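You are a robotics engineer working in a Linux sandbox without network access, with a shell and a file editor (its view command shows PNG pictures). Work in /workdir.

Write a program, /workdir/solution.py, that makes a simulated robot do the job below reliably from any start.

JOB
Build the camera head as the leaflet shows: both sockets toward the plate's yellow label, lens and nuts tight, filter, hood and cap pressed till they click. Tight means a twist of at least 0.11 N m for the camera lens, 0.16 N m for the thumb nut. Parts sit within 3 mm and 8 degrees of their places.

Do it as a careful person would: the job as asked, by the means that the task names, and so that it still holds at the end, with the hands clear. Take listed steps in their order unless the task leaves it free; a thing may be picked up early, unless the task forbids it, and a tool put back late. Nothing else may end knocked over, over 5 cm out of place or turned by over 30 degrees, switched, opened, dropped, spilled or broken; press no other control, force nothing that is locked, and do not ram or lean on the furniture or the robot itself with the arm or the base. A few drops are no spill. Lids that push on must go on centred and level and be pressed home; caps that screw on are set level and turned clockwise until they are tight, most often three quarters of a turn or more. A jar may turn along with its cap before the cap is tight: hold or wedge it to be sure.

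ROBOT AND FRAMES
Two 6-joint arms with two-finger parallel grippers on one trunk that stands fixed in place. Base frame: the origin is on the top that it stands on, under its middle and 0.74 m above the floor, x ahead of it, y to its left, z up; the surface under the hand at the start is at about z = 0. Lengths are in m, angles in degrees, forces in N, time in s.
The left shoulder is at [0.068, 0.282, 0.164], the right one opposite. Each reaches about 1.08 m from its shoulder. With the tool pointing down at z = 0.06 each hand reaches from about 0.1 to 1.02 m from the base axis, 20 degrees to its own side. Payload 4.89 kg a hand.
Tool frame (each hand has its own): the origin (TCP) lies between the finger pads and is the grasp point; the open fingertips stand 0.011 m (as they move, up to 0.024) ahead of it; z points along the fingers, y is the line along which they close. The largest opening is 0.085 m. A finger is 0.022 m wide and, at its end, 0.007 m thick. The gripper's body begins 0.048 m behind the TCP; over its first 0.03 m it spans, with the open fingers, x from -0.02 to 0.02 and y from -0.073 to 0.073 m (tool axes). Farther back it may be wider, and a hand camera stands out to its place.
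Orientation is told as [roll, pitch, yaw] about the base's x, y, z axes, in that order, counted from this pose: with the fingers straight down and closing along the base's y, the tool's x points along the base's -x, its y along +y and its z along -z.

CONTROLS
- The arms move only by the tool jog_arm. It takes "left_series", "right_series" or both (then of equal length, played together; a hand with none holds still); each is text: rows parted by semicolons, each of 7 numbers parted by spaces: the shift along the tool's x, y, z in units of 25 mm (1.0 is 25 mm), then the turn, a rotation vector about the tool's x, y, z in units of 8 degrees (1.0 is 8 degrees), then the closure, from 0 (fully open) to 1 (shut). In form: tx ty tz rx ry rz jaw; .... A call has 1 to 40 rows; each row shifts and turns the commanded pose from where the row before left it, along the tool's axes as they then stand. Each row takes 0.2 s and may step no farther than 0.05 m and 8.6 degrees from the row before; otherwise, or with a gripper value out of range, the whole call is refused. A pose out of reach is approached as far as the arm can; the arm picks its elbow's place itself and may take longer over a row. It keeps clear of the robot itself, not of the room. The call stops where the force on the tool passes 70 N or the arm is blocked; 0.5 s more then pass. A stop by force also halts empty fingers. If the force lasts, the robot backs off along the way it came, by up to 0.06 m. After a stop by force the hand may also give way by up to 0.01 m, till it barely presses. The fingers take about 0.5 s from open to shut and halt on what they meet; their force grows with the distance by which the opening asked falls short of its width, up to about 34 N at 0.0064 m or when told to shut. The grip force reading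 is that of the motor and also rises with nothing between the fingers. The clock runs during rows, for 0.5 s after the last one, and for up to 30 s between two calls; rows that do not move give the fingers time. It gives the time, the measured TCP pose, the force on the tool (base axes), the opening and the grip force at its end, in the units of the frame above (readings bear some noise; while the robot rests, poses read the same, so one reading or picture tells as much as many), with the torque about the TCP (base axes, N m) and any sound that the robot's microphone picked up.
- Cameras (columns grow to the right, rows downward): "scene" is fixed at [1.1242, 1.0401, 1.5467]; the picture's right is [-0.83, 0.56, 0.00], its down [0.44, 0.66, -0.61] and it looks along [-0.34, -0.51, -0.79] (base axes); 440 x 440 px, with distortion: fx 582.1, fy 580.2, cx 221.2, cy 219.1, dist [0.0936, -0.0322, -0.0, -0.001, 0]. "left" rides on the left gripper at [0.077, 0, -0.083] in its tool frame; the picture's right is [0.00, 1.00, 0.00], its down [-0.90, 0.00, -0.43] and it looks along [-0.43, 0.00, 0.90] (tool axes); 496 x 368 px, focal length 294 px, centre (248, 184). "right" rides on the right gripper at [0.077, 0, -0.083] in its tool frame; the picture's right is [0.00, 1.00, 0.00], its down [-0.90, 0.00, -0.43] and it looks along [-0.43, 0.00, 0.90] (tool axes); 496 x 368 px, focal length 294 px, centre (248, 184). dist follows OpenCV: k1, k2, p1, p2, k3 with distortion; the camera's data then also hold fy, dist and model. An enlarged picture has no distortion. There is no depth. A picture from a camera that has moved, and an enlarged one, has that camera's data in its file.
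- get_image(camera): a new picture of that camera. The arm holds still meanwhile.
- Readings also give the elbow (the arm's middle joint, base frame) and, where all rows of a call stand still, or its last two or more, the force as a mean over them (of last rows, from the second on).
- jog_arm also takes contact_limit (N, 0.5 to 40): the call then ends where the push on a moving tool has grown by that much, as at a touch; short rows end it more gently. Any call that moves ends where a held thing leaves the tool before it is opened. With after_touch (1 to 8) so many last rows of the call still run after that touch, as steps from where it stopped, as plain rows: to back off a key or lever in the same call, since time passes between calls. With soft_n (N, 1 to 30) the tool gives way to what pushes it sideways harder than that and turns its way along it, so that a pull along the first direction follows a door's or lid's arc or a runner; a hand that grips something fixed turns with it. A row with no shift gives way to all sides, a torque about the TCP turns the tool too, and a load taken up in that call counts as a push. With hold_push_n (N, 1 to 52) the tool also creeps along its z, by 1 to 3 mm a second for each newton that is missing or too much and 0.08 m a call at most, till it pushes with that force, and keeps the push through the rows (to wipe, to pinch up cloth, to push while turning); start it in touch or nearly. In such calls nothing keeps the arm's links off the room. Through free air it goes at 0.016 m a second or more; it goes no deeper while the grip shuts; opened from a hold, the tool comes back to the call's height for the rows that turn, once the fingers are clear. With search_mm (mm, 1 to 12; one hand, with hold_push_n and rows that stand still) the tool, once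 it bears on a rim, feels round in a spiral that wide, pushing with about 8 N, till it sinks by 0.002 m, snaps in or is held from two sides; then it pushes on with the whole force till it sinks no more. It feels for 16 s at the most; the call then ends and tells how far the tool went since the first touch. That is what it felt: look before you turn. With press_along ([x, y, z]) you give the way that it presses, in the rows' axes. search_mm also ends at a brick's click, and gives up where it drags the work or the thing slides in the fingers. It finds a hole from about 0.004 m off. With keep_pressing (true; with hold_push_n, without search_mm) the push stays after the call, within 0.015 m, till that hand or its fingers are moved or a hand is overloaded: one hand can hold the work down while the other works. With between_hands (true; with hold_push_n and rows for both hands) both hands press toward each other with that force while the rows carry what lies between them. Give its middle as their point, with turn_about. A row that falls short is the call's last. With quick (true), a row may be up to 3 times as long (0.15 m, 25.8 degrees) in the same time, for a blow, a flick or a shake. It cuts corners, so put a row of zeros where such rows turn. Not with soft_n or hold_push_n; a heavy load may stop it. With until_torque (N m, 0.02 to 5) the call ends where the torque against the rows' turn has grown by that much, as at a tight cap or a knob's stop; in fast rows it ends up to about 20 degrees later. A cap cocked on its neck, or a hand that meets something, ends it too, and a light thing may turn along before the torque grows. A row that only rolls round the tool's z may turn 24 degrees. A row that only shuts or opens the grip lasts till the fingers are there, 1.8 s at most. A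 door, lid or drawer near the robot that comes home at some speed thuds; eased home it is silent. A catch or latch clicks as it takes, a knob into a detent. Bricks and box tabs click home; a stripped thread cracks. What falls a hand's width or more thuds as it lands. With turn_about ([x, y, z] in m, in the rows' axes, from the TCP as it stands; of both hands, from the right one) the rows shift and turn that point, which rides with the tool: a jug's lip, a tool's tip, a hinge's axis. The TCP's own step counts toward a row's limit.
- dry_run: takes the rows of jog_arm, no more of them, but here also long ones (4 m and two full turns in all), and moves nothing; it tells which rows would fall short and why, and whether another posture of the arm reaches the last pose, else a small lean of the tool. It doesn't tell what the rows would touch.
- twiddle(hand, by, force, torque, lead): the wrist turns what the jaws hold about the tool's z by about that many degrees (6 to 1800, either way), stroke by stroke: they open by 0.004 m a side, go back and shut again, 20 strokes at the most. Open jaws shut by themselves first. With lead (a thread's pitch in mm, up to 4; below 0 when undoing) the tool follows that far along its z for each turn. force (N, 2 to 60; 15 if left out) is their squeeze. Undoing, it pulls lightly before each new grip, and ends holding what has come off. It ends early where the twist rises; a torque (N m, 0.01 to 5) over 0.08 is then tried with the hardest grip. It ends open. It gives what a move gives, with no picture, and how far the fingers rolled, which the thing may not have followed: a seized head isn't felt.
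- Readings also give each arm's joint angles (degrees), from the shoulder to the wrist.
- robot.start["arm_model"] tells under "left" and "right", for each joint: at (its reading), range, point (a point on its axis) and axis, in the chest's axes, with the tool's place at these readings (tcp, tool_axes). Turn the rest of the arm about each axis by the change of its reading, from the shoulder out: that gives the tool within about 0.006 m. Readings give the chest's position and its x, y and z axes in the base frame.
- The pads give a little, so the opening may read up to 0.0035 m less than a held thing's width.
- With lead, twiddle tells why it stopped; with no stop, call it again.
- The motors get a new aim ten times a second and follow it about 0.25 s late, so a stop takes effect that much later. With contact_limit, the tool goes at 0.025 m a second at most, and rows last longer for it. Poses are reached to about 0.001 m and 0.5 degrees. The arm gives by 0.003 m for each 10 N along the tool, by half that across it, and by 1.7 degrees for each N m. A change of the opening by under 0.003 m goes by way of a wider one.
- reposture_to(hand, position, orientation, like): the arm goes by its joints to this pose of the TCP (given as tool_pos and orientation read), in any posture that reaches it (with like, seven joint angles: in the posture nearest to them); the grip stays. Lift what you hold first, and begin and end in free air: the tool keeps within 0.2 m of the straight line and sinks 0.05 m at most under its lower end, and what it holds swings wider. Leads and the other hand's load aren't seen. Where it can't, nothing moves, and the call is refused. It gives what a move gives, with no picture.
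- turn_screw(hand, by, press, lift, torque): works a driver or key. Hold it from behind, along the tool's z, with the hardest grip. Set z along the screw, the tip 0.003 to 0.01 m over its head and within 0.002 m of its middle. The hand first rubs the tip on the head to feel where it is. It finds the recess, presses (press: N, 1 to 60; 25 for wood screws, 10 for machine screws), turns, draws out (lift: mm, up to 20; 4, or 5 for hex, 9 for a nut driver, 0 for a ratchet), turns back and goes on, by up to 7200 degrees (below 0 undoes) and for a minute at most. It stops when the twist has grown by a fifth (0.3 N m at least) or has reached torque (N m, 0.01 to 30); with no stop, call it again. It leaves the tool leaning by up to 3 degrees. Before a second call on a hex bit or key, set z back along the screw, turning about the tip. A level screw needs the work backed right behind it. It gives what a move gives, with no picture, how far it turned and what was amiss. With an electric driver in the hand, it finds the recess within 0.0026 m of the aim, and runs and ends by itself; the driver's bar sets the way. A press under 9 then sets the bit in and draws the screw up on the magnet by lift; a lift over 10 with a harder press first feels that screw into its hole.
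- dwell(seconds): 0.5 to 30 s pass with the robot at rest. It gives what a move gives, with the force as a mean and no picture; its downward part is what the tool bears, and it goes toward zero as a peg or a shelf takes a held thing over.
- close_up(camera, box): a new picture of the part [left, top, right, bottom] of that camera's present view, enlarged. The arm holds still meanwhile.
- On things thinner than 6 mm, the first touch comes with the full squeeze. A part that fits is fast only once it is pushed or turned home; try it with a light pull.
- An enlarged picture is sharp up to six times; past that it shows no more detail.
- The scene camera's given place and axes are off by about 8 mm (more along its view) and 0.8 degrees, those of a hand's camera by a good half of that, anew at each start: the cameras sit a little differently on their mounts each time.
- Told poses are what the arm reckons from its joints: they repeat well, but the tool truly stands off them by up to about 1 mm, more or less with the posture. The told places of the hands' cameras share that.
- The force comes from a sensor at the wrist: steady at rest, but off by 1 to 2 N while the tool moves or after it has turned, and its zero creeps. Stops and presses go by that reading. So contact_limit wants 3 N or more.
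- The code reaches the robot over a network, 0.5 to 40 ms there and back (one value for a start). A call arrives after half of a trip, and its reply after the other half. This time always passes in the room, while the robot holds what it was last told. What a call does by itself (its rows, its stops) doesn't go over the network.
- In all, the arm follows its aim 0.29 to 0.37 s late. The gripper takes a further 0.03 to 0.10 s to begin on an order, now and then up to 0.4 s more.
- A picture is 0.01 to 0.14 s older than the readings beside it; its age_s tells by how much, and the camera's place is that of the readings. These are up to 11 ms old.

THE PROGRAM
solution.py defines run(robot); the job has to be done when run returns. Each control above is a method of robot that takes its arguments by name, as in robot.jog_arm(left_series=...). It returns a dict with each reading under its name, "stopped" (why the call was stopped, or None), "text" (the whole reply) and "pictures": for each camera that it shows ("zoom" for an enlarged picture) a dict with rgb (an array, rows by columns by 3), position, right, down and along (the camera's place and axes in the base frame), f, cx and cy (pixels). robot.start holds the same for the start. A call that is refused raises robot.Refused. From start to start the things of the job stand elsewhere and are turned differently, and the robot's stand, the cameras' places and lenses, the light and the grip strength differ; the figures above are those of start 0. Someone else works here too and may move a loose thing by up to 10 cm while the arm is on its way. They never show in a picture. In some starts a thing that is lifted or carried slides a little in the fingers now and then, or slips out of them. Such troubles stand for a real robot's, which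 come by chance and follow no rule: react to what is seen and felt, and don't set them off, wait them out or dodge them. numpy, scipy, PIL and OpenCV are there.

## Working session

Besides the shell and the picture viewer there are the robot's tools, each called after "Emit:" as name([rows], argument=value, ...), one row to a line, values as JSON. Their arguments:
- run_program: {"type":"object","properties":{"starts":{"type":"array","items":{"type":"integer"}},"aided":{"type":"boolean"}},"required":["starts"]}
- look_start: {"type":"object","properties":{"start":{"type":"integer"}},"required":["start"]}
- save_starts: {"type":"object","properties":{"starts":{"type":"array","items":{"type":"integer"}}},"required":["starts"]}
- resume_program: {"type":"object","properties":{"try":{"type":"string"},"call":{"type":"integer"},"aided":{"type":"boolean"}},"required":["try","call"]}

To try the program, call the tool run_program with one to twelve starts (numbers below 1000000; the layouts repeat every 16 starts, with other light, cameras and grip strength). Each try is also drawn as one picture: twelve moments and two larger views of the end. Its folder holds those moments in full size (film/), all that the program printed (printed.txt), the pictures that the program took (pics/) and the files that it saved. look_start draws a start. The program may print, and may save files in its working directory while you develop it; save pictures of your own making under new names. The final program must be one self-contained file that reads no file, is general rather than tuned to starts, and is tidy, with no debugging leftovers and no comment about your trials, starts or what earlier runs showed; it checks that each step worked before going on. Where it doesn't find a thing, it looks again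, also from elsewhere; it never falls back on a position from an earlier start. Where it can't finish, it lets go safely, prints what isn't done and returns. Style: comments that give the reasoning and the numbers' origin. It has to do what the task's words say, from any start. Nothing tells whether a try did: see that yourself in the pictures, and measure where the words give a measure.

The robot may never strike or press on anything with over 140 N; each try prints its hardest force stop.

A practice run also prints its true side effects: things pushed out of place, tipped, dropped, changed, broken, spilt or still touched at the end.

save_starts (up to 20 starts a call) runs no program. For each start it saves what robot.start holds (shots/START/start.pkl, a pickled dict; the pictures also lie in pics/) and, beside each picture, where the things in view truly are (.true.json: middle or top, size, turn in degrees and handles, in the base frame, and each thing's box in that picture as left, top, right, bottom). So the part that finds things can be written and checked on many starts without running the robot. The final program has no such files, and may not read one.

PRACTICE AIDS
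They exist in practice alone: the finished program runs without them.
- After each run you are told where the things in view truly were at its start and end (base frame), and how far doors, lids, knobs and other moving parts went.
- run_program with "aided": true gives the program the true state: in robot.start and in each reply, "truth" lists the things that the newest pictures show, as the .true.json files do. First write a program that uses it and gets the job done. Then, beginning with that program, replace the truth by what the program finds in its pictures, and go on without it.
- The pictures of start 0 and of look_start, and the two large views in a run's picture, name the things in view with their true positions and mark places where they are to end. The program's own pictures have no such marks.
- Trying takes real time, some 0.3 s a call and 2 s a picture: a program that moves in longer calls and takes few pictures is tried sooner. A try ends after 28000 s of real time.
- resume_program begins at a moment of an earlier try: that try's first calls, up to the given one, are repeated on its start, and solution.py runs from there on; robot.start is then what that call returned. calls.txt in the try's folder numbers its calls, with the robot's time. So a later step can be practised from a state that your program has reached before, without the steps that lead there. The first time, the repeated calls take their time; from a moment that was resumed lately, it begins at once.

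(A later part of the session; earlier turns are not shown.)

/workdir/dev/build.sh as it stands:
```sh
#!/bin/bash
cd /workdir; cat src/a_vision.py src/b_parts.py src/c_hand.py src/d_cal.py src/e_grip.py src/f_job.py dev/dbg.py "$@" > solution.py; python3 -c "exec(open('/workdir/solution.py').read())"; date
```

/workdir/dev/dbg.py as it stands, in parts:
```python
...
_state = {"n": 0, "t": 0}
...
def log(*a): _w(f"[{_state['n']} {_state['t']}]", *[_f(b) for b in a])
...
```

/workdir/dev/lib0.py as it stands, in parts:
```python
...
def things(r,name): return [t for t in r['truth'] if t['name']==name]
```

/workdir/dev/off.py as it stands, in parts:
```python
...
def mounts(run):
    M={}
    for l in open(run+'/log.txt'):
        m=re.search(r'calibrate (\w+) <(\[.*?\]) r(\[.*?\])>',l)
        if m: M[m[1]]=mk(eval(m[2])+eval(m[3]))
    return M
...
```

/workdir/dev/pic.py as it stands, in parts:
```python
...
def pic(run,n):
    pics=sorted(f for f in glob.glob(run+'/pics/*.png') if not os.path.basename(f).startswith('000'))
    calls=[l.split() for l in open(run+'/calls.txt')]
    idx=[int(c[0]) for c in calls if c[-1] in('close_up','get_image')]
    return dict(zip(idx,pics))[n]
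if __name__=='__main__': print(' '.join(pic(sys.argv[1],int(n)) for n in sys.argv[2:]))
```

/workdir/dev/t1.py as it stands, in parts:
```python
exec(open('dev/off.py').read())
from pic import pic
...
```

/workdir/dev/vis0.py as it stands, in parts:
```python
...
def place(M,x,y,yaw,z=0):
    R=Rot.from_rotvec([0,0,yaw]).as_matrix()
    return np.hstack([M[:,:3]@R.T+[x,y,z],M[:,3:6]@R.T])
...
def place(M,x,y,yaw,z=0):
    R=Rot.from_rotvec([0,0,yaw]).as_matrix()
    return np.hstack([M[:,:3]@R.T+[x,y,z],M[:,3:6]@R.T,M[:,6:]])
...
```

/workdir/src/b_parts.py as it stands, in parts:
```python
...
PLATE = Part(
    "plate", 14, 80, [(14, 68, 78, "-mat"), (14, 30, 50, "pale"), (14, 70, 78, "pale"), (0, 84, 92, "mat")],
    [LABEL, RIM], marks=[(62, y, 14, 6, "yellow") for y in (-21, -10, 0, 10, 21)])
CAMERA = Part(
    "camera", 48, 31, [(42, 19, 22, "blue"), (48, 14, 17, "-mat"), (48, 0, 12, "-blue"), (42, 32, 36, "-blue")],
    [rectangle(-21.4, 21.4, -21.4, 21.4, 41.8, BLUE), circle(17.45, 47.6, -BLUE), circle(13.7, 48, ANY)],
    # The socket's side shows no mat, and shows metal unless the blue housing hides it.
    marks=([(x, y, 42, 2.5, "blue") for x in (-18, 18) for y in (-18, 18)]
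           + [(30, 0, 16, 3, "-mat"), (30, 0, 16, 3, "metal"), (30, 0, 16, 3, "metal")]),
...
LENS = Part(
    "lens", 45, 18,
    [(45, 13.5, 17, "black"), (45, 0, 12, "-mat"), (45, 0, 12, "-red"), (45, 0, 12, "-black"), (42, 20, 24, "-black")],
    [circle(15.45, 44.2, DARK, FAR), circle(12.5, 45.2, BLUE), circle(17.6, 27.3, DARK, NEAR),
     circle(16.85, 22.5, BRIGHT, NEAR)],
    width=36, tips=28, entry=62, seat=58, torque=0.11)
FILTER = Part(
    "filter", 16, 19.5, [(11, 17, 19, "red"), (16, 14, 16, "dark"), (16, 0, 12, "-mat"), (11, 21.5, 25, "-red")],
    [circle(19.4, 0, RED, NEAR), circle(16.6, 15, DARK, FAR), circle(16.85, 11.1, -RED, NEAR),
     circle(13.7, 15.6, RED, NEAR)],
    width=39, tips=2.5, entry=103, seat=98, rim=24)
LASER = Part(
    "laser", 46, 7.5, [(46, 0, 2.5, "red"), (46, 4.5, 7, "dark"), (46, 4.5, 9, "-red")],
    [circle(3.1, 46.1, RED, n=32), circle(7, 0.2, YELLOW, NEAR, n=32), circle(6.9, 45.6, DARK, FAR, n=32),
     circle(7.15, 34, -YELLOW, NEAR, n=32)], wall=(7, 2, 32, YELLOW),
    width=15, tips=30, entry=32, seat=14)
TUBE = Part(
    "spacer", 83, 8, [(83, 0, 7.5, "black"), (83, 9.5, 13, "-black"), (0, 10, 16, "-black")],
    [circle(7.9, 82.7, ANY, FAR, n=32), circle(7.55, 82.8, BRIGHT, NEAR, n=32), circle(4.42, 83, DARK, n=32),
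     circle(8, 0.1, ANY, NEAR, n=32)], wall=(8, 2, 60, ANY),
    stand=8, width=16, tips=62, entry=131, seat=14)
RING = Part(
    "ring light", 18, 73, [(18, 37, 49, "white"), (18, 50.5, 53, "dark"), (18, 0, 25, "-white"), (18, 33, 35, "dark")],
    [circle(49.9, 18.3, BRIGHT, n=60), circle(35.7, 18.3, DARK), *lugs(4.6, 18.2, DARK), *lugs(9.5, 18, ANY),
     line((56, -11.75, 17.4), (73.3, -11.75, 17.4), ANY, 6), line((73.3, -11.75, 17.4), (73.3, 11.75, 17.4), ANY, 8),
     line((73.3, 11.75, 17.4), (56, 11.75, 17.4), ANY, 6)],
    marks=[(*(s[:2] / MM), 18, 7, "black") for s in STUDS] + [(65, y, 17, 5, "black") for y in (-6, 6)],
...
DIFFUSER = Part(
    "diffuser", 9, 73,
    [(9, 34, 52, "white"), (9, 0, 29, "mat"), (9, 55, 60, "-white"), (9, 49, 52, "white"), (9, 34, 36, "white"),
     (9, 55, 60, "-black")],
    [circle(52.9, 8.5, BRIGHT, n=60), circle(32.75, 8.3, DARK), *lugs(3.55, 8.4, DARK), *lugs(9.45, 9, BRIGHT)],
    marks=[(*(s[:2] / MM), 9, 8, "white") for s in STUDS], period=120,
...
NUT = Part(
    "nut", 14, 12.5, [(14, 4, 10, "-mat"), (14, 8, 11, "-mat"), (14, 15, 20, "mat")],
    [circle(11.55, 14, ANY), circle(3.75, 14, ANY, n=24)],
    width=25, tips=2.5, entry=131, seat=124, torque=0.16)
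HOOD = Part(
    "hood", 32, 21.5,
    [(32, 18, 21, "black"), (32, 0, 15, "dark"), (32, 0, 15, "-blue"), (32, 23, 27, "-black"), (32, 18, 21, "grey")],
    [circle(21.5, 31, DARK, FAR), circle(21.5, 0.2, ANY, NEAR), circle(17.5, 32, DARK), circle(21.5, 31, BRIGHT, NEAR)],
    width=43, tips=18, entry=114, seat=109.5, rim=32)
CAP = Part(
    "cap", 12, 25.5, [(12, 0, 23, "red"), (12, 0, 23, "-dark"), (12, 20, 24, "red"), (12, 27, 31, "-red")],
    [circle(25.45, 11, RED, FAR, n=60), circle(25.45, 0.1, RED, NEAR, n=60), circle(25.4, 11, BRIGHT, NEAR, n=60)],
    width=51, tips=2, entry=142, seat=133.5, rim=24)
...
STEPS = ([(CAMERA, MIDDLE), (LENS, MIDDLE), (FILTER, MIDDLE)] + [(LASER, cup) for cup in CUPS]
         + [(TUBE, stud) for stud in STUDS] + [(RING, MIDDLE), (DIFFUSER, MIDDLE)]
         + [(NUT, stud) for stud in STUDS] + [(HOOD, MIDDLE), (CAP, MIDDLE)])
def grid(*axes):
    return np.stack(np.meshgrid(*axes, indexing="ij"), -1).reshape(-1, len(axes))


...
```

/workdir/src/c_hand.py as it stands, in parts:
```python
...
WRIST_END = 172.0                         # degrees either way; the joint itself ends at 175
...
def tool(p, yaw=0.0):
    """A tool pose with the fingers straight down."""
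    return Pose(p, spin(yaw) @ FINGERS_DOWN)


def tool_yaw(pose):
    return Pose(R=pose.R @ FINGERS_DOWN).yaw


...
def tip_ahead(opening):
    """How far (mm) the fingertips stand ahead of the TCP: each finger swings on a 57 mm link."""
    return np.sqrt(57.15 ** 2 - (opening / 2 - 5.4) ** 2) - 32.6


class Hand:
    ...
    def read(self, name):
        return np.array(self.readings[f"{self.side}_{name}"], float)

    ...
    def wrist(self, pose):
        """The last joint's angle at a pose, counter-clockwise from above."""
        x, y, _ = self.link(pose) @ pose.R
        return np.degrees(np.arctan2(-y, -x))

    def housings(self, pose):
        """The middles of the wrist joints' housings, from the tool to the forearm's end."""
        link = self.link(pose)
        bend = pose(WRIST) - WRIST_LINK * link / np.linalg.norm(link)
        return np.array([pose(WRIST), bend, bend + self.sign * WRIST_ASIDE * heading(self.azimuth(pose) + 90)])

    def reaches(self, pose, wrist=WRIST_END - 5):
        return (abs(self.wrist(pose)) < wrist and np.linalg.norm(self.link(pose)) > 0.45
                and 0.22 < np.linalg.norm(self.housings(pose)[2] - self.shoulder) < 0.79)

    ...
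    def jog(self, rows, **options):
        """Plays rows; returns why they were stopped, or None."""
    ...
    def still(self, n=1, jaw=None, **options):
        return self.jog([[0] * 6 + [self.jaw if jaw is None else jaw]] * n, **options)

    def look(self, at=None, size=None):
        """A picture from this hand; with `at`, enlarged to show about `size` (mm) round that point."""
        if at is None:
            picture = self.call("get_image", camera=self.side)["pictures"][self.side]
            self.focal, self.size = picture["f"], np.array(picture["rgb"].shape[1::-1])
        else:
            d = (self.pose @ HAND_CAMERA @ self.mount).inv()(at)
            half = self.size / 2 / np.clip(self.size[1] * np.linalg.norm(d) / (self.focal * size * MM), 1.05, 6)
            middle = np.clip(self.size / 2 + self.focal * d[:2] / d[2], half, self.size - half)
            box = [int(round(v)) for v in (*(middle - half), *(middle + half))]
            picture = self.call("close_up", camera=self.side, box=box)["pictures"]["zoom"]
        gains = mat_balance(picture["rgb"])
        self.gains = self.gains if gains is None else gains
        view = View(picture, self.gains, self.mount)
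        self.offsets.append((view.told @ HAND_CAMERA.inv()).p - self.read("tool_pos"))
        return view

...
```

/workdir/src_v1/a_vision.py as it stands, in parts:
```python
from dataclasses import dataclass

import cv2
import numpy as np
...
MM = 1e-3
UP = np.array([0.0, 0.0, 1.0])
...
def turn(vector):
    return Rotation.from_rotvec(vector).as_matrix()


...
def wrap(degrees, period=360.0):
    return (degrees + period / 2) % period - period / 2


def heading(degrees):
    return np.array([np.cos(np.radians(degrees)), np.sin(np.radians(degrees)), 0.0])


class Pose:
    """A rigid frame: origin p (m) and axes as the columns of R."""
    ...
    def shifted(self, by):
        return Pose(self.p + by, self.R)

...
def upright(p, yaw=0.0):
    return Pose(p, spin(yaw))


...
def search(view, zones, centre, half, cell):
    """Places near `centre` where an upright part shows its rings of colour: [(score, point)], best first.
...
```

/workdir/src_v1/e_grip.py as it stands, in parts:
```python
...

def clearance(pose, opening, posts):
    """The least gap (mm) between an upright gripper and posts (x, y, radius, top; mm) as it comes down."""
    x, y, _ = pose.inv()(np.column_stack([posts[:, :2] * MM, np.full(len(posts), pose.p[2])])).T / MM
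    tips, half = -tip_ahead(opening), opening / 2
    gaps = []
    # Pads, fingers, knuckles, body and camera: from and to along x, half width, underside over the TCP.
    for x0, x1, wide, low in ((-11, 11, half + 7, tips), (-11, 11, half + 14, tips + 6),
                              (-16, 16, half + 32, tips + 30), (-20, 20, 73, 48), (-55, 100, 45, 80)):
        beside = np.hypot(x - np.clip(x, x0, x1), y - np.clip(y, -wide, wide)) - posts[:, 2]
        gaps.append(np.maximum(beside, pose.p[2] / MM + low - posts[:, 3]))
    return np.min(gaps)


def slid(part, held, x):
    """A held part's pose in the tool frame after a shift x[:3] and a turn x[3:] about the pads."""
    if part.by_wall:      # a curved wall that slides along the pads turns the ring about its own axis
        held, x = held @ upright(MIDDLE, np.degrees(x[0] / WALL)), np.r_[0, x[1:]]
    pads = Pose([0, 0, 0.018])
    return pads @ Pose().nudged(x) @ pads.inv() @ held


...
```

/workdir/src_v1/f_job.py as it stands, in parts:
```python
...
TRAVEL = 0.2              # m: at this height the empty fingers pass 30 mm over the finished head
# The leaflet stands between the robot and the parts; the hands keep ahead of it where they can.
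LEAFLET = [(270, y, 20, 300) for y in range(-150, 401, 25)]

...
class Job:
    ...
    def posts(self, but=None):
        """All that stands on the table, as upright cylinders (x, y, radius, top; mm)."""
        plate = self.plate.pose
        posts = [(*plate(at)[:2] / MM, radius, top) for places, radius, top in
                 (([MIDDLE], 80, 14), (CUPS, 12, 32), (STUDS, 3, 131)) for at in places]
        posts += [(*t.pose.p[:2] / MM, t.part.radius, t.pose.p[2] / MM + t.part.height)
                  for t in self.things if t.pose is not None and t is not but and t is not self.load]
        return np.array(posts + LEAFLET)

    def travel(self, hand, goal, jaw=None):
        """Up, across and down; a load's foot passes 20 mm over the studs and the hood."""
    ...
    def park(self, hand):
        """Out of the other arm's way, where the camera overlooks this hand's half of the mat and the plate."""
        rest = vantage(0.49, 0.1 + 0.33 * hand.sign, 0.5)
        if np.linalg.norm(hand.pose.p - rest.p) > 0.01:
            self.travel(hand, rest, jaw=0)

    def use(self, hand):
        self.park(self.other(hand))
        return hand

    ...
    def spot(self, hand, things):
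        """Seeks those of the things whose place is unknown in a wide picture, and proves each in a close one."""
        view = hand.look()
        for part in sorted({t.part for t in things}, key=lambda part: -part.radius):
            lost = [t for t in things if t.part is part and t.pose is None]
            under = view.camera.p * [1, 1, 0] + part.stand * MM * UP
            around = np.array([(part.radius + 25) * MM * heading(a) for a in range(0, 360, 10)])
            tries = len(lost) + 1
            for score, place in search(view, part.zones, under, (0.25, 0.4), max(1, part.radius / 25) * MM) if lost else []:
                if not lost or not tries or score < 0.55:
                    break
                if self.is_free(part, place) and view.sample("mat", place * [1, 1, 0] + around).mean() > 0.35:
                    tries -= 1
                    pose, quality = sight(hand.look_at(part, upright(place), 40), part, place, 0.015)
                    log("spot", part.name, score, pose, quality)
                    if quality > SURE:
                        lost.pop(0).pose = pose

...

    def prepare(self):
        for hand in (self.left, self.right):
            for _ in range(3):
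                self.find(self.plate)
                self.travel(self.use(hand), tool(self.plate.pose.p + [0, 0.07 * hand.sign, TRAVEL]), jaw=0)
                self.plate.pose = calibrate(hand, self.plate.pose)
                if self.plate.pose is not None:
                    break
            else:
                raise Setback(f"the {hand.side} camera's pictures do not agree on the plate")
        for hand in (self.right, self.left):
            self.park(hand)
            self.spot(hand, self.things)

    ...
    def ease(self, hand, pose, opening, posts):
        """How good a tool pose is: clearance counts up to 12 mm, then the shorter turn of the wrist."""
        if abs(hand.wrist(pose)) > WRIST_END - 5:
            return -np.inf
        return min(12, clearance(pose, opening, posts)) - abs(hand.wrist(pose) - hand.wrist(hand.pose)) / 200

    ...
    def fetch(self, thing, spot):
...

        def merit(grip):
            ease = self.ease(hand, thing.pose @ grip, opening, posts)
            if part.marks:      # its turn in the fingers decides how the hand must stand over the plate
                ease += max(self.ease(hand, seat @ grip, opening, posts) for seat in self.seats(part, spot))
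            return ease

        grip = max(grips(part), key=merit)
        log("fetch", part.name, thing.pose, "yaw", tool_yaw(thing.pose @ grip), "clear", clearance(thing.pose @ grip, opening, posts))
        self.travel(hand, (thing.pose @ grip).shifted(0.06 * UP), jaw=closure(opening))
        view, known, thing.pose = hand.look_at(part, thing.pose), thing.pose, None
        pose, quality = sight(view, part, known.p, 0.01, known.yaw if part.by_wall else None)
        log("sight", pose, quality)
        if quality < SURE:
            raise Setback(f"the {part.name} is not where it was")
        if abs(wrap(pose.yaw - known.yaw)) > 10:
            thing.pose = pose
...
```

```bash
cd /workdir && python3 - <<'E'
def sub(f,a,b):
    s=open(f).read(); assert s.count(a)==1,(f,a,s.count(a)); open(f,'w').write(s.replace(a,b))
s=open('src/e_grip.py').read()
a=s.index('def clearance'); b=s.index('def slid')
s=s[:a]+'''@cache
def hull(opening):
    """Points that fill the gripper and the room between its fingers, in the tool frame."""
    tip, half = tip_ahead(opening), opening / 2
    # Pads, fingers, knuckles, body, camera and flange: extent along x, half width, extent along z, spacing.
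    boxes = ((-11, 11, half + 7, tip - 6, tip, 5), (-11, 11, half + 14, tip - 30, tip - 6, 7),
             (-16, 16, half + 32, -48, tip - 30, 9), (-20, 20, 73, -80, -48, 12),
             (-55, 100, 45, -130, -75, 18), (-45, 45, 45, -200, -130, 25))
    return MM * np.vstack([grid(*[np.linspace(a, b, int((b - a) / step) + 2) for a, b in ((x0, x1), (-y, y), (z0, z1))])
                           for x0, x1, y, z0, z1, step in boxes])


def gaps(hand, pose, opening, posts):
    """The gap (mm) between the hand and each of some posts (x, y, radius, bottom, top; mm)."""
    points = np.vstack([pose(hull(opening)), hand.housings(pose)])[:, None] / MM
    beside = np.linalg.norm(points[..., :2] - posts[:, :2], axis=2) - posts[:, 2]
    gap = np.maximum(beside, np.maximum(points[..., 2] - posts[:, 4], posts[:, 3] - points[..., 2]))
    gap[-3:] -= 70        # the housings reach about so far from their middles
    return gap.min(0)


'''+s[b:]
open('src/e_grip.py','w').write(s)
sub('src/a_vision.py','from dataclasses import dataclass\n','from dataclasses import dataclass\nfrom functools import cache\n')
f='src/f_job.py'
sub(f,'LEAFLET = [(270, y, 20, 300)','LEAFLET = [(270, y, 20, 0, 300)')
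sub(f,'''(x, y, radius, top; mm)."""''','''(x, y, radius, bottom, top; mm)."""''')
sub(f,'''radius, top) for places''','''radius, 0, top) for places''')
sub(f,'''t.part.radius, t.pose.p[2] / MM + t.part.height)''','''t.part.radius, t.pose.p[2] / MM, t.pose.p[2] / MM + t.part.height)''')
sub(f,'''        if abs(hand.wrist(pose)) > WRIST_END - 5:
            return -np.inf
        return min(12, clearance(pose, opening, posts)) - abs''','''        if not hand.reaches(pose):
            return -np.inf
        return -np.linalg.norm(np.maximum(0, 12 - gaps(hand, pose, opening, posts))) - abs''')
sub(f,'''clearance(thing.pose @ grip, opening, posts))''','''gaps(hand, thing.pose @ grip, opening, posts).min())''')
sub(f,'''key=lambda part: -part.radius):''','''key=lambda part: (part is NUT, -part.radius)):''')
sub(f,'''    def prepare(self):''','''    def views_round(self, hand, place, size):
        """Three close views of a place, from sides well apart and, as far as may be, not across the head."""
        inward, posts, poses = self.plate.pose.p - place, self.posts(), []
        for side in sorted(range(-180, 180, 15), key=abs):
            yaw = np.degrees(np.arctan2(inward[1], inward[0])) + side
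            pose = tool(place - 0.07 * heading(yaw) + UP * (TRAVEL - place[2] / 2), yaw)
            if (len(poses) < 3 and all(abs(wrap(yaw - tool_yaw(other))) > 65 for other in poses)
                    and hand.reaches(pose) and gaps(hand, pose, 85, posts).min() > 15):
                poses.append(pose)
        views = []
        for pose in sorted(poses, key=hand.wrist):
            self.travel(hand, pose, jaw=0)
            views.append(hand.look(place, size))
        return views

    def prepare(self):''')
E
cat > dev/x9.py <<'E'

import json,pickle
NM={'head plate':PLATE,'inspection camera':CAMERA,'camera lens':LENS,'lens filter':FILTER,'lens hood':HOOD,'lens cap':CAP,'spacer tube':TUBE,'line laser':LASER,'thumb nut':NUT,'ring light':RING,'diffuser ring':DIFFUSER}
def truth():
    T=_state["truth"]
    T=T["things"] if isinstance(T,dict) and "things" in T else T
    if isinstance(T,dict): T=sum((v if isinstance(v,list) else v.get("things",[]) for v in T.values()),[])
    return T
def run(robot):
    job = Job(robot); job.prepare()
    rng=np.random.default_rng(int(job.plate.pose.p[0]*1e7)%100000)
    # side view of the left gripper
    job.travel(job.left, tool([0.55,0.05,0.2],0), jaw=0.6); job.right.look(np.array([0.52,0.05,0.28]),330); log("GRIPPER", job.left.pose)
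    landed={}
    for k in rng.permutation(15):
        thing,(part,spot)=job.things[k],STEPS[k]
        if thing.pose is None: print("unseen",part.name); continue
        hand = job.surveyor = job.left if thing.pose.p[1] > job.plate.pose.p[1] else job.right
        try:
            job.fetch(thing, spot)
        except Setback as e:
            print(k,e); job.load=None; continue
        try:
            here=hand.pose; top=here.shifted(UP*(0.151+job.held.p[2]-here.p[2]))
            way=(job.plate.pose(spot)-thing.pose.p)*[1,1,0]; u=rng.uniform(0,.8)**1.5
            tip=turn(heading(rng.uniform(0,360))*np.radians(rng.uniform(0,25)))
            a=Pose(top.p+way*u,tip@top.R); b=a.shifted(way/np.linalg.norm(way)*.059)
            rows=hand.rows(here,top,.03,1)+hand.rows(top,a,.03,1)
            rows[-1][6]=0
            hand.jog(rows+hand.rows(a,b,.03,0))
        except Setback as e: print(k,e)
        job.load=job.held=job.carrier=None; thing.pose=None
        hand.still(8,jaw=0); at=hand.pose.p
        job.park(hand); hand.look(); T=truth()
        known=[t.pose.p for t in job.things if t.pose is not None and t.part is part]
        c=[t for t in T if NM.get(t["name"]) is part and all(np.linalg.norm(np.array(t["centre"][:2])-p[:2])>.012 for p in known)]
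        log("EVENT", json.dumps(dict(k=int(k),side=hand.side,at=at.tolist(),T=T,c=c)))
        print(part.name,[(t["centre"],t.get("tilt",0)) for t in c],end="; ")
        if c:
            p=np.array(c[0]["centre"])
            if 0.3<p[0]<0.72 and p[2]>0:
                hand=job.use(job.left if p[1]>job.plate.pose.p[1] else job.right)
                n=len(job.views_round(hand,p*[1,1,0]+0.012*UP+rng.normal(0,.004,3),np.hypot(2*part.radius,part.height)+55))
                log("SHOT", json.dumps(dict(k=int(k),side=hand.side,n=n,c=c[0],T=truth())))
            thing.pose=upright(p*[1,1,0])
E
dev/build.sh dev/x9.py
```

```text
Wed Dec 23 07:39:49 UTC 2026
```

Emit:
run_program(starts=[201,202,203,204,205,206,207,208], aided=true)

```text
start 201: the program ran to its end; ended at 486 s after 271 calls; force stops 0; side effects: ch nut2 on the floor; ch camera was dropped, not set down; ch diffuser was dropped, not set down; ch light was dropped, not set down; ch lens was dropped, not set down; picture: runs/023_start201/film.png
truly, at the start (base frame, m): head plate middle [0.463, 0.076, 0.065], turned 100.0 degrees; inspection camera middle [0.473, -0.081, 0.024], turned 122.0 degrees; line laser middle [0.582, 0.209, 0.023], turned 87.0 degrees; line laser middle [0.636, 0.234, 0.023], turned 75.0 degrees; spacer tube middle [0.4, -0.225, 0.05], turned 90.0 degrees; spacer tube middle [0.4, -0.17, 0.05], turned 90.0 degrees; spacer tube middle [0.4, -0.115, 0.05], turned 90.0 degrees; ring light middle [0.465, 0.288, 0.009], turned 107.0 degrees; diffuser ring middle [0.47, 0.498, 0.005], turned 101.0 degrees; camera lens middle [0.455, -0.189, 0.023], turned 82.0 degrees; lens filter middle [0.538, -0.27, 0.008], turned 93.0 degrees; lens hood middle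 [0.646, -0.225, 0.016], turned 117.0 degrees; lens cap middle [0.577, -0.124, 0.006], turned 101.0 degrees; thumb nut middle [0.625, 0.284, 0.007], turned 98.0 degrees; thumb nut middle [0.612, 0.43, 0.007], turned 110.0 degrees; thumb nut middle [0.654, 0.477, 0.007], turned 90.0 degrees
truly, at the end (base frame, m): head plate middle [0.463, 0.076, 0.065], turned 100.0 degrees; inspection camera middle [0.436, -0.025, 0.022], turned -77.0 degrees; line laser middle [0.533, 0.132, 0.016], turned 170.0 degrees; line laser middle [0.611, 0.211, 0.023], turned 42.0 degrees; spacer tube middle [0.384, -0.192, 0.016], turned 119.0 degrees; spacer tube middle [0.478, -0.236, 0.008], turned 138.0 degrees; spacer tube middle [0.368, 0.024, 0.008], turned -152.0 degrees; ring light middle [0.456, 0.183, 0.019], turned 105.0 degrees; diffuser ring middle [0.462, 0.447, 0.005], turned 99.0 degrees; camera lens middle [0.483, -0.144, 0.018], turned 118.0 degrees; lens filter middle [0.515, -0.236, 0.008], turned 96.0 degrees; lens hood middle [0.652, -0.128, 0.016], turned 116.0 degrees; lens cap middle [0.528, -0.033, 0.006], turned 102.0 degrees; thumb nut middle [0.631, 0.282, 0.007], turned 63.0 degrees; thumb nut middle [0.612, 0.43, 0.007], turned 110.0 degrees; leaflet middle [0.248, 0.232, 0.133], turned 89.0 degrees
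diffuser [([0.462, 0.447, 0.005], 0)]; filter [([0.515, -0.236, 0.008], 0)]; spacer [([0.421, -0.182, 0.015], 100)]; spacer [([0.384, -0.189, 0.017], 100)]; 11 the nut is not where it was
cap [([0.528, -0.033, 0.006], 0)]; 13 the hood did not come between the fingers
lens [([0.483, -0.144, 0.018], 90)]; spacer [([0.478, -0.236, 0.008], 90), ([0.427, -0.019, 0.042], 0)]; ring light [([0.456, 0.183, 0.019], 8)]; nut [([0.631, 0.282, 0.007], 0), ([0.612, 0.43, 0.007], 0)]; camera [([0.436, -0.025, 0.022], 90)]; nut [([0.612, 0.43, 0.007], 0), ([-0.042, -1.941, -0.733], 0)]; laser [([0.611, 0.211, 0.023], 0)]; laser [([0.533, 0.132, 0.016], 116)];

start 202: the program ran to its end; ended at 514 s after 292 calls; force stops 0; side effects: ch light was dropped, not set down; ch lens was dropped, not set down; ch camera was dropped, not set down; ch diffuser was dropped, not set down; picture: runs/023_start202/film.png
truly, at the start (base frame, m): head plate middle [0.509, 0.093, 0.065], turned 74.0 degrees; inspection camera middle [0.5, -0.074, 0.024], turned 95.0 degrees; line laser middle [0.662, 0.196, 0.023], turned 88.0 degrees; line laser middle [0.617, 0.297, 0.023], turned 100.0 degrees; spacer tube middle [0.4, -0.225, 0.05], turned 90.0 degrees; spacer tube middle [0.4, -0.17, 0.05], turned 90.0 degrees; spacer tube middle [0.4, -0.115, 0.05], turned 90.0 degrees; ring light middle [0.489, 0.298, 0.009], turned 87.0 degrees; diffuser ring middle [0.504, 0.503, 0.005], turned 83.0 degrees; camera lens middle [0.488, -0.135, 0.023], turned 84.0 degrees; lens filter middle [0.448, -0.283, 0.008], turned 65.0 degrees; lens hood middle [0.551, -0.174, 0.016], turned 99.0 degrees; lens cap middle [0.629, -0.103, 0.006], turned 117.0 degrees; thumb nut middle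 [0.549, 0.397, 0.007], turned 67.0 degrees; thumb nut middle [0.652, 0.429, 0.007], turned 114.0 degrees; thumb nut middle [0.626, 0.505, 0.007], turned 102.0 degrees
truly, at the end (base frame, m): head plate middle [0.509, 0.093, 0.065], turned 74.0 degrees; inspection camera middle [0.501, -0.048, 0.024], turned 103.0 degrees; line laser middle [0.558, 0.192, 0.008], turned 73.0 degrees; line laser middle [0.591, 0.277, 0.008], turned 125.0 degrees; spacer tube middle [0.451, -0.115, 0.008], turned -179.0 degrees; spacer tube middle [0.406, 0.085, 0.008], turned -142.0 degrees; spacer tube middle [0.313, -0.114, 0.008], turned 91.0 degrees; ring light middle [0.488, 0.311, 0.009], turned 74.0 degrees; diffuser ring middle [0.488, 0.475, 0.005], turned 84.0 degrees; camera lens middle [0.465, -0.001, 0.018], turned 125.0 degrees; lens filter middle [0.46, -0.208, 0.008], turned 60.0 degrees; lens hood middle [0.538, -0.156, 0.016], turned 80.0 degrees; lens cap middle [0.576, -0.001, 0.006], turned 120.0 degrees; thumb nut middle [0.565, 0.317, 0.007], turned 72.0 degrees; thumb nut middle [0.628, 0.395, 0.013], turned 164.0 degrees; thumb nut middle [0.59, 0.32, 0.007], turned 104.0 degrees
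nut [([0.59, 0.32, 0.007], 0)]; filter [([0.46, -0.208, 0.008], 0)]; hood [([0.538, -0.156, 0.016], 0)]; spacer [([0.313, -0.114, 0.008], 90)]; spacer [([0.451, -0.115, 0.008], 90)]; nut [([0.628, 0.395, 0.013], 90)]; camera [([0.501, -0.047, 0.024], 0)]; cap [([0.576, -0.001, 0.006], 0)]; laser [([0.591, 0.277, 0.008], 90)]; nut [([0.551, 0.318, 0.01], 42)]; ring light [([0.488, 0.311, 0.009], 0)]; lens [([0.466, -0.002, 0.018], 90)]; diffuser [([0.488, 0.475, 0.005], 0)]; spacer [([0.406, 0.085, 0.008], 90)]; laser [([0.558, 0.192, 0.008], 90)];

start 203: the program ran to its end; ended at 440 s after 250 calls; force stops 0; side effects: ch camera was dropped, not set down; ch diffuser was dropped, not set down; ch light was dropped, not set down; ch lens was dropped, not set down; picture: runs/023_start203/film.png
truly, at the start (base frame, m): head plate middle [0.481, 0.109, 0.065], turned 65.0 degrees; inspection camera middle [0.478, -0.081, 0.024], turned 109.0 degrees; line laser middle [0.586, 0.244, 0.023], turned 97.0 degrees; line laser middle [0.652, 0.245, 0.023], turned 93.0 degrees; spacer tube middle [0.4, -0.225, 0.05], turned 90.0 degrees; spacer tube middle [0.4, -0.17, 0.05], turned 90.0 degrees; spacer tube middle [0.4, -0.115, 0.05], turned 90.0 degrees; ring light middle [0.416, 0.309, 0.009], turned 95.0 degrees; diffuser ring middle [0.483, 0.48, 0.005], turned 93.0 degrees; camera lens middle [0.508, -0.151, 0.023], turned 86.0 degrees; lens filter middle [0.488, -0.213, 0.008], turned 124.0 degrees; lens hood middle [0.637, -0.231, 0.016], turned 84.0 degrees; lens cap middle [0.594, -0.143, 0.006], turned 73.0 degrees; thumb nut middle [0.554, 0.292, 0.007], turned 109.0 degrees; thumb nut middle [0.615, 0.294, 0.007], turned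 109.0 degrees; thumb nut middle [0.648, 0.416, 0.007], turned 107.0 degrees
truly, at the end (base frame, m): head plate middle [0.481, 0.109, 0.065], turned 65.0 degrees; inspection camera middle [0.399, 0.019, 0.029], turned -59.0 degrees; line laser middle [0.605, 0.212, 0.008], turned 30.0 degrees; line laser middle [0.652, 0.245, 0.023], turned 93.0 degrees; spacer tube middle [0.368, -0.171, 0.013], turned 54.0 degrees; spacer tube middle [0.4, -0.17, 0.05], turned 90.0 degrees; spacer tube middle [0.43, -0.063, 0.042], turned 119.0 degrees; ring light middle [0.418, 0.307, 0.009], turned 98.0 degrees; diffuser ring middle [0.478, 0.408, 0.005], turned 94.0 degrees; camera lens middle [0.539, -0.148, 0.018], turned 62.0 degrees; lens filter middle [0.496, -0.193, 0.008], turned 132.0 degrees; lens hood middle [0.677, -0.197, 0.022], turned 85.0 degrees; lens cap middle [0.527, 0.014, 0.006], turned 74.0 degrees; thumb nut middle [0.514, 0.207, 0.007], turned -109.0 degrees; thumb nut middle [0.557, 0.267, 0.007], turned -80.0 degrees; thumb nut middle [0.634, 0.382, 0.007], turned 118.0 degrees
camera [([0.399, 0.019, 0.029], 90)]; spacer [([0.368, -0.171, 0.013], 98), ([0.4, -0.17, 0.05], 0)]; diffuser [([0.475, 0.406, 0.016], 11)]; unseen spacer
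nut [([0.557, 0.267, 0.007], 0)]; hood [([0.677, -0.197, 0.022], 90)]; cap [([0.527, 0.014, 0.006], 0)]; lens [([0.539, -0.148, 0.018], 90)]; nut [([0.514, 0.207, 0.007], 180)]; unseen laser
ring light [([0.418, 0.307, 0.009], 0)]; 3 the laser is not where it was
nut [([0.634, 0.382, 0.007], 0)]; spacer [([0.4, -0.17, 0.05], 0), ([0.43, -0.063, 0.042], 0)]; filter [([0.496, -0.193, 0.008], 0)];

start 204: the program ran to its end; ended at 526 s after 295 calls; force stops 0; side effects: none; picture: runs/023_start204/film.png
truly, at the start (base frame, m): head plate middle [0.474, 0.071, 0.065], turned 92.0 degrees; inspection camera middle [0.505, -0.072, 0.024], turned 131.0 degrees; line laser middle [0.626, 0.149, 0.023], turned 83.0 degrees; line laser middle [0.648, 0.27, 0.023], turned 72.0 degrees; spacer tube middle [0.4, -0.225, 0.05], turned 90.0 degrees; spacer tube middle [0.4, -0.17, 0.05], turned 90.0 degrees; spacer tube middle [0.4, -0.115, 0.05], turned 90.0 degrees; ring light middle [0.487, 0.272, 0.009], turned 110.0 degrees; diffuser ring middle [0.455, 0.473, 0.005], turned 91.0 degrees; camera lens middle [0.491, -0.166, 0.023], turned 78.0 degrees; lens filter middle [0.506, -0.258, 0.008], turned 73.0 degrees; lens hood middle [0.582, -0.183, 0.016], turned 81.0 degrees; lens cap middle [0.655, -0.083, 0.006], turned 93.0 degrees; thumb nut middle [0.61, 0.369, 0.007], turned 112.0 degrees; thumb nut middle [0.594, 0.425, 0.007], turned 80.0 degrees; thumb nut middle [0.659, 0.414, 0.007], turned 84.0 degrees
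truly, at the end (base frame, m): head plate middle [0.474, 0.071, 0.065], turned 92.0 degrees; inspection camera middle [0.546, -0.107, 0.022], turned -80.0 degrees; line laser middle [0.615, 0.177, 0.008], turned 21.0 degrees; line laser middle [0.568, 0.165, 0.023], turned 70.0 degrees; spacer tube middle [0.454, -0.266, 0.008], turned -166.0 degrees; spacer tube middle [0.462, -0.052, 0.008], turned -25.0 degrees; spacer tube middle [0.32, -0.166, 0.042], turned 129.0 degrees; ring light middle [0.487, 0.262, 0.009], turned 110.0 degrees; diffuser ring middle [0.468, 0.339, 0.016], turned 82.0 degrees; camera lens middle [0.491, -0.166, 0.023], turned 81.0 degrees; lens filter middle [0.516, -0.256, 0.008], turned 71.0 degrees; lens hood middle [0.594, -0.138, 0.016], turned 54.0 degrees; lens cap middle [0.613, -0.048, 0.006], turned 87.0 degrees; thumb nut middle [0.593, 0.252, 0.012], turned -76.0 degrees; thumb nut middle [0.589, 0.408, 0.007], turned 69.0 degrees; thumb nut middle [0.615, 0.265, 0.007], turned 126.0 degrees
spacer [([0.454, -0.266, 0.008], 90)]; diffuser [([0.463, 0.344, 0.016], 15)]; spacer [([0.462, -0.052, 0.008], 90)]; hood [([0.561, -0.115, 0.016], 0)]; laser [([0.615, 0.177, 0.008], 90)]; cap [([0.613, -0.048, 0.006], 0)]; filter [([0.516, -0.256, 0.008], 0)]; camera [([0.546, -0.107, 0.022], 90)]; laser [([0.568, 0.165, 0.023], 0)]; spacer [([0.32, -0.166, 0.042], 180)]; nut [([0.594, 0.248, 0.013], 90)]; lens [([0.491, -0.166, 0.023], 0)]; nut [([0.615, 0.265, 0.007], 0)]; ring light [([0.487, 0.262, 0.009], 0)]; nut [([0.589, 0.408, 0.007], 0)];

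start 205: the program ran to its end; ended at 516 s after 286 calls; force stops 0; side effects: ch filter on the floor; ch diffuser was dropped, not set down; ch light was dropped, not set down; ch camera was dropped, not set down; ch lens was dropped, not set down; picture: runs/023_start205/film.png
truly, at the start (base frame, m): head plate middle [0.446, 0.104, 0.065], turned 83.0 degrees; inspection camera middle [0.602, 0.018, 0.024], turned 134.0 degrees; line laser middle [0.658, 0.142, 0.023], turned 94.0 degrees; line laser middle [0.597, 0.235, 0.023], turned 111.0 degrees; spacer tube middle [0.4, -0.225, 0.05], turned 90.0 degrees; spacer tube middle [0.4, -0.17, 0.05], turned 90.0 degrees; spacer tube middle [0.4, -0.115, 0.05], turned 90.0 degrees; ring light middle [0.461, 0.3, 0.009], turned 91.0 degrees; diffuser ring middle [0.383, 0.449, 0.005], turned 87.0 degrees; camera lens middle [0.456, -0.069, 0.023], turned 122.0 degrees; lens filter middle [0.497, -0.209, 0.008], turned 128.0 degrees; lens hood middle [0.605, -0.178, 0.016], turned 115.0 degrees; lens cap middle [0.561, -0.084, 0.006], turned 72.0 degrees; thumb nut middle [0.576, 0.286, 0.007], turned 118.0 degrees; thumb nut middle [0.649, 0.394, 0.007], turned 83.0 degrees; thumb nut middle [0.497, 0.541, 0.007], turned 80.0 degrees
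truly, at the end (base frame, m): head plate middle [0.446, 0.104, 0.065], turned 83.0 degrees; inspection camera middle [0.497, 0.007, 0.029], turned 112.0 degrees; line laser middle [0.677, 0.122, 0.008], turned 35.0 degrees; line laser middle [0.555, 0.243, 0.008], turned -127.0 degrees; spacer tube middle [0.366, -0.03, 0.008], turned -159.0 degrees; spacer tube middle [0.373, -0.149, 0.014], turned 128.0 degrees; spacer tube middle [0.473, -0.059, 0.008], turned -143.0 degrees; ring light middle [0.455, 0.241, 0.009], turned 91.0 degrees; diffuser ring middle [0.389, 0.448, 0.005], turned 86.0 degrees; camera lens middle [0.422, -0.015, 0.017], turned -167.0 degrees; lens hood middle [0.551, -0.037, 0.016], turned 124.0 degrees; lens cap middle [0.342, 0.031, 0.024], turned -130.0 degrees; thumb nut middle [0.582, 0.298, 0.007], turned 92.0 degrees; thumb nut middle [0.651, 0.393, 0.007], turned 91.0 degrees; thumb nut middle [0.47, 0.388, 0.007], turned 34.0 degrees
laser [([0.677, 0.122, 0.008], 90)]; hood [([0.551, -0.037, 0.016], 0)]; cap [([0.458, 0.013, 0.015], 158)]; filter [([2.01, 0.06, -0.732], 180)]; lens [([0.424, -0.015, 0.018], 90)]; spacer [([0.355, -0.035, 0.008], 90)]; diffuser [([0.389, 0.448, 0.005], 0)]; nut [([0.651, 0.393, 0.007], 0)]; laser [([0.555, 0.243, 0.008], 90)]; camera [([0.497, 0.007, 0.029], 90)]; nut [([0.47, 0.388, 0.007], 180)]; ring light [([0.455, 0.241, 0.009], 0)]; spacer [([0.366, -0.03, 0.008], 90), ([0.373, -0.149, 0.014], 99)]; spacer [([0.373, -0.149, 0.014], 99), ([0.473, -0.059, 0.008], 90)]; nut [([0.582, 0.298, 0.007], 0)];

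start 206: the program ran to its end; ended at 486 s after 270 calls; force stops 0; side effects: none; picture: runs/023_start206/film.png
truly, at the start (base frame, m): head plate middle [0.512, 0.097, 0.065], turned 81.0 degrees; inspection camera middle [0.484, -0.042, 0.024], turned 99.0 degrees; line laser middle [0.57, 0.227, 0.023], turned 114.0 degrees; line laser middle [0.516, 0.238, 0.023], turned 60.0 degrees; spacer tube middle [0.4, -0.225, 0.05], turned 90.0 degrees; spacer tube middle [0.4, -0.17, 0.05], turned 90.0 degrees; spacer tube middle [0.4, -0.115, 0.05], turned 90.0 degrees; ring light middle [0.413, 0.318, 0.009], turned 91.0 degrees; diffuser ring middle [0.41, 0.508, 0.005], turned 108.0 degrees; camera lens middle [0.493, -0.128, 0.023], turned 101.0 degrees; lens filter middle [0.477, -0.227, 0.008], turned 91.0 degrees; lens hood middle [0.632, -0.233, 0.016], turned 115.0 degrees; lens cap middle [0.604, -0.127, 0.006], turned 71.0 degrees; thumb nut middle [0.539, 0.4, 0.007], turned 60.0 degrees; thumb nut middle [0.65, 0.322, 0.007], turned 93.0 degrees; thumb nut middle [0.587, 0.35, 0.007], turned 91.0 degrees
truly, at the end (base frame, m): head plate middle [0.512, 0.097, 0.065], turned 81.0 degrees; inspection camera middle [0.484, -0.037, 0.024], turned 106.0 degrees; line laser middle [0.6, 0.23, 0.008], turned 95.0 degrees; line laser middle [0.526, 0.212, 0.008], turned 85.0 degrees; spacer tube middle [0.413, -0.018, 0.042], turned 91.0 degrees; spacer tube middle [0.428, -0.077, 0.008], turned 0.0 degrees; spacer tube middle [0.446, -0.05, 0.042], turned 67.0 degrees; ring light middle [0.496, 0.211, 0.028], turned 102.0 degrees; diffuser ring middle [0.462, 0.377, 0.005], turned 103.0 degrees; camera lens middle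 [0.47, -0.133, 0.023], turned 131.0 degrees; lens filter middle [0.501, -0.068, 0.019], turned -142.0 degrees; lens hood middle [0.596, -0.063, 0.022], turned 151.0 degrees; lens cap middle [0.605, -0.13, 0.006], turned 72.0 degrees; thumb nut middle [0.539, 0.355, 0.007], turned 60.0 degrees; thumb nut middle [0.587, 0.149, 0.014], turned -117.0 degrees; thumb nut middle [0.571, 0.342, 0.007], turned -117.0 degrees
nut [([0.571, 0.342, 0.007], 180)]; filter [([0.5, -0.072, 0.02], 90)]; 0 the fingers met something over the camera
nut [([0.539, 0.355, 0.007], 0)]; nut [([0.587, 0.149, 0.014], 116)]; spacer [([0.429, -0.077, 0.008], 90)]; spacer [([0.413, -0.018, 0.042], 0)]; laser [([0.498, 0.213, 0.023], 0)]; cap [([0.605, -0.13, 0.006], 0)]; spacer [([0.446, -0.05, 0.042], 0)]; lens [([0.47, -0.133, 0.023], 180)]; ring light [([0.496, 0.211, 0.028], 17)]; 4 the laser is not where it was
hood [([0.596, -0.063, 0.022], 90)]; diffuser [([0.462, 0.377, 0.005], 0)];

start 207: the program ran to its end; ended at 508 s after 286 calls; force stops 0; side effects: ch lens was dropped, not set down; ch camera was dropped, not set down; ch light was dropped, not set down; ch diffuser was dropped, not set down; picture: runs/023_start207/film.png
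truly, at the start (base frame, m): head plate middle [0.465, 0.111, 0.065], turned 96.0 degrees; inspection camera middle [0.416, -0.033, 0.024], turned 95.0 degrees; line laser middle [0.651, 0.117, 0.023], turned 91.0 degrees; line laser middle [0.611, 0.289, 0.023], turned 84.0 degrees; spacer tube middle [0.4, -0.225, 0.05], turned 90.0 degrees; spacer tube middle [0.4, -0.17, 0.05], turned 90.0 degrees; spacer tube middle [0.4, -0.115, 0.05], turned 90.0 degrees; ring light middle [0.451, 0.301, 0.009], turned 83.0 degrees; diffuser ring middle [0.4, 0.491, 0.005], turned 71.0 degrees; camera lens middle [0.528, -0.052, 0.023], turned 95.0 degrees; lens filter middle [0.526, -0.269, 0.008], turned 97.0 degrees; lens hood middle [0.533, -0.19, 0.016], turned 93.0 degrees; lens cap middle [0.635, -0.123, 0.006], turned 74.0 degrees; thumb nut middle [0.655, 0.345, 0.007], turned 90.0 degrees; thumb nut middle [0.53, 0.447, 0.007], turned 97.0 degrees; thumb nut middle [0.579, 0.454, 0.007], turned 111.0 degrees
truly, at the end (base frame, m): head plate middle [0.465, 0.111, 0.065], turned 96.0 degrees; inspection camera middle [0.386, 0.027, 0.022], turned -42.0 degrees; line laser middle [0.603, 0.109, 0.008], turned 42.0 degrees; line laser middle [0.554, 0.144, 0.008], turned 39.0 degrees; spacer tube middle [0.406, 0.0, 0.008], turned -44.0 degrees; spacer tube middle [0.4, -0.17, 0.05], turned 156.0 degrees; spacer tube middle [0.483, -0.006, 0.008], turned -142.0 degrees; ring light middle [0.45, 0.304, 0.009], turned 83.0 degrees; diffuser ring middle [0.412, 0.338, 0.023], turned 71.0 degrees; camera lens middle [0.52, -0.066, 0.018], turned 166.0 degrees; lens filter middle [0.439, -0.147, 0.008], turned -155.0 degrees; lens hood middle [0.533, -0.217,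 0.022], turned -179.0 degrees; lens cap middle [0.603, -0.068, 0.006], turned 70.0 degrees; thumb nut middle [0.644, 0.326, 0.007], turned 109.0 degrees; thumb nut middle [0.506, 0.348, 0.012], turned 71.0 degrees; thumb nut middle [0.545, 0.353, 0.007], turned 107.0 degrees
laser [([0.554, 0.144, 0.008], 90)]; spacer [([0.452, -0.017, 0.008], 90)]; nut [([0.545, 0.353, 0.007], 0)]; hood [([0.533, -0.215, 0.022], 90)]; nut [([0.506, 0.348, 0.012], 90)]; ring light [([0.45, 0.304, 0.009], 0)]; laser [([0.603, 0.109, 0.008], 90)]; spacer [([0.4, -0.17, 0.05], 0)]; 14 the cap did not come between the fingers
diffuser [([0.412, 0.338, 0.023], 0)]; lens [([0.512, -0.064, 0.018], 90)]; filter [([0.439, -0.147, 0.008], 180)]; camera [([0.386, 0.027, 0.022], 90)]; spacer [([0.406, 0.0, 0.008], 90), ([0.483, -0.006, 0.008], 90)]; nut [([0.644, 0.326, 0.007], 0)];

start 208: the program ran to its end; ended at 471 s after 272 calls; force stops 0; side effects: ch lens was dropped, not set down; ch camera was dropped, not set down; ch light was dropped, not set down; ch diffuser was dropped, not set down; picture: runs/023_start208/film.png
truly, at the start (base frame, m): head plate middle [0.511, 0.132, 0.065], turned 91.0 degrees; inspection camera middle [0.42, -0.025, 0.024], turned 128.0 degrees; line laser middle [0.624, 0.244, 0.023], turned 63.0 degrees; line laser middle [0.562, 0.301, 0.023], turned 67.0 degrees; spacer tube middle [0.4, -0.225, 0.05], turned 90.0 degrees; spacer tube middle [0.4, -0.17, 0.05], turned 90.0 degrees; spacer tube middle [0.4, -0.115, 0.05], turned 90.0 degrees; ring light middle [0.42, 0.299, 0.009], turned 94.0 degrees; diffuser ring middle [0.388, 0.503, 0.005], turned 79.0 degrees; camera lens middle [0.512, -0.047, 0.023], turned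 58.0 degrees; lens filter middle [0.483, -0.242, 0.008], turned 69.0 degrees; lens hood middle [0.551, -0.174, 0.016], turned 107.0 degrees; lens cap middle [0.635, -0.024, 0.006], turned 68.0 degrees; thumb nut middle [0.642, 0.349, 0.007], turned 65.0 degrees; thumb nut middle [0.504, 0.46, 0.007], turned 110.0 degrees; thumb nut middle [0.578, 0.416, 0.007], turned 79.0 degrees
truly, at the end (base frame, m): head plate middle [0.511, 0.132, 0.065], turned 91.0 degrees; inspection camera middle [0.344, 0.068, 0.024], turned 25.0 degrees; line laser middle [0.538, 0.089, 0.022], turned -38.0 degrees; line laser middle [0.559, 0.273, 0.008], turned -16.0 degrees; spacer tube middle [0.517, -0.169, 0.008], turned -51.0 degrees; spacer tube middle [0.465, -0.083, 0.008], turned 157.0 degrees; spacer tube middle [0.423, -0.036, 0.008], turned 70.0 degrees; ring light middle [0.419, 0.31, 0.009], turned 95.0 degrees; diffuser ring middle [0.428, 0.366, 0.019], turned 73.0 degrees; camera lens middle [0.527, -0.045, 0.018], turned 3.0 degrees; lens filter middle [0.451, -0.326, 0.008], turned 69.0 degrees; lens hood middle [0.59, -0.048, 0.022], turned 82.0 degrees; lens cap middle [0.638, -0.014, 0.006], turned 72.0 degrees; thumb nut middle [0.541, 0.23, 0.007], turned 72.0 degrees; thumb nut middle [0.63, 0.437, 0.007], turned -76.0 degrees; thumb nut middle [0.574, 0.321, 0.007], turned 65.0 degrees
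laser [([0.538, 0.089, 0.022], 90)]; nut [([0.574, 0.321, 0.007], 0)]; spacer [([0.492, -0.013, 0.042], 0)]; ring light [([0.419, 0.31, 0.009], 0)]; 2 the filter did not come between the fingers
diffuser [([0.428, 0.366, 0.019], 13)]; cap [([0.634, -0.015, 0.006], 0)]; 3 the laser is not where it was
hood [([0.59, -0.048, 0.022], 90)]; spacer [([0.517, -0.169, 0.008], 90)]; camera [([0.344, 0.068, 0.024], 180)]; nut [([0.63, 0.437, 0.007], 180)]; nut [([0.541, 0.23, 0.007], 0)]; lens [([0.527, -0.045, 0.018], 90)]; spacer [([0.465, -0.083, 0.008], 90), ([0.423, -0.036, 0.008], 90)];
```

```bash
cd /workdir && cat > dev/drops.py <<'E'
exec(open('dev/off.py').read())
def picmap(run):
    pics=sorted(f for f in glob.glob(run+'/pics/*.png') if not os.path.basename(f).startswith('000'))
    calls=[l.split() for l in open(run+'/calls.txt')]
    idx=[int(c[0]) for c in calls if c[-1] in('close_up','get_image')]
    return idx,pics
def drops(pattern='runs/023_start*'):
    out=[]
    for run in sorted(glob.glob(pattern)):
        idx,pics=picmap(run);ev=None
        for l in open(run+'/log.txt'):
            k=re.match(r'\[(\d+) \S+\] (SHOT|EVENT) (.*)',l)
            if not k: continue
            d=json.loads(k[3]);i=idx.index(int(k[1]))
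            if k[2]=='EVENT': ev=dict(d,wide=pics[i])
            elif d['n']: out.append(dict(d,run=run,files=pics[i-d['n']+1:i+1],ev=ev,part=STEPS[d['k']][0]))
    return out
if __name__=='__main__':
    D=drops()
    for i,d in enumerate(D): print(i,d['part'].name[:4],d['c'].get('tilt',0),d['n'],end=' | ')
    run='runs/023_start201';idx,pics=picmap(run)
    n=int(re.search(r'\[(\d+) \S+\] GRIPPER',open(run+'/log.txt').read())[1]);print(pics[idx.index(n)])
E
python3 dev/drops.py; grep GRIPPER runs/023_start201/log.txt
```

```text
0 diff 0 3 | 1 filt 0 3 | 2 spac 100 3 | 3 spac 100 3 | 4 cap 0 3 | 5 lens 90 3 | 6 spac 90 3 | 7 ring 8 3 | 8 nut 0 3 | 9 came 90 3 | 10 nut 0 3 | 11 lase 0 3 | 12 lase 116 3 | 13 nut 0 3 | 14 filt 0 3 | 15 hood 0 3 | 16 spac 90 1 | 17 spac 90 3 | 18 nut 90 3 | 19 came 0 3 | 20 cap 0 3 | 21 lase 90 3 | 22 nut 42 3 | 23 ring 0 3 | 24 lens 90 3 | 25 diff 0 3 | 26 spac 90 3 | 27 lase 90 3 | 28 came 90 3 | 29 spac 98 3 | 30 diff 11 3 | 31 nut 0 3 | 32 hood 90 3 | 33 cap 0 3 | 34 lens 90 3 | 35 nut 180 3 | 36 ring 0 3 | 37 nut 0 3 | 38 spac 0 3 | 39 filt 0 3 | 40 spac 90 3 | 41 diff 15 3 | 42 spac 90 3 | 43 hood 0 3 | 44 lase 90 3 | 45 cap 0 3 | 46 filt 0 3 | 47 came 90 3 | 48 lase 0 3 | 49 spac 180 1 | 50 nut 90 3 | 51 lens 0 3 | 52 nut 0 3 | 53 ring 0 3 | 54 nut 0 3 | 55 lase 90 3 | 56 hood 0 3 | 57 cap 158 3 | 58 lens 90 3 | 59 spac 90 2 | 60 diff 0 3 | 61 nut 0 3 | 62 lase 90 3 | 63 came 90 3 | 64 nut 180 3 | 65 ring 0 3 | 66 spac 90 3 | 67 spac 99 3 | 68 nut 0 3 | 69 nut 180 3 | 70 filt 90 3 | 71 nut 0 3 | 72 nut 116 3 | 73 spac 90 3 | 74 spac 0 3 | 75 lase 0 3 | 76 cap 0 3 | 77 spac 0 3 | 78 lens 180 3 | 79 ring 17 3 | 80 hood 90 3 | 81 diff 0 3 | 82 lase 90 3 | 83 spac 90 3 | 84 nut 0 3 | 85 hood 90 3 | 86 nut 90 3 | 87 ring 0 3 | 88 lase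 90 3 | 89 spac 0 3 | 90 diff 0 3 | 91 lens 90 3 | 92 filt 180 3 | 93 came 90 3 | 94 spac 90 3 | 95 nut 0 3 | 96 lase 90 3 | 97 nut 0 3 | 98 spac 0 3 | 99 ring 0 3 | 100 diff 13 3 | 101 cap 0 3 | 102 hood 90 3 | 103 spac 90 3 | 104 came 180 2 | 105 nut 180 3 | 106 nut 0 3 | 107 lens 90 3 | 108 spac 90 3 | runs/023_start201/pics/055_zoom.png
[48 52.1] GRIPPER <[549.0, 49.4, 199.2] r[-0.2, -179.7, -0.0]>
```

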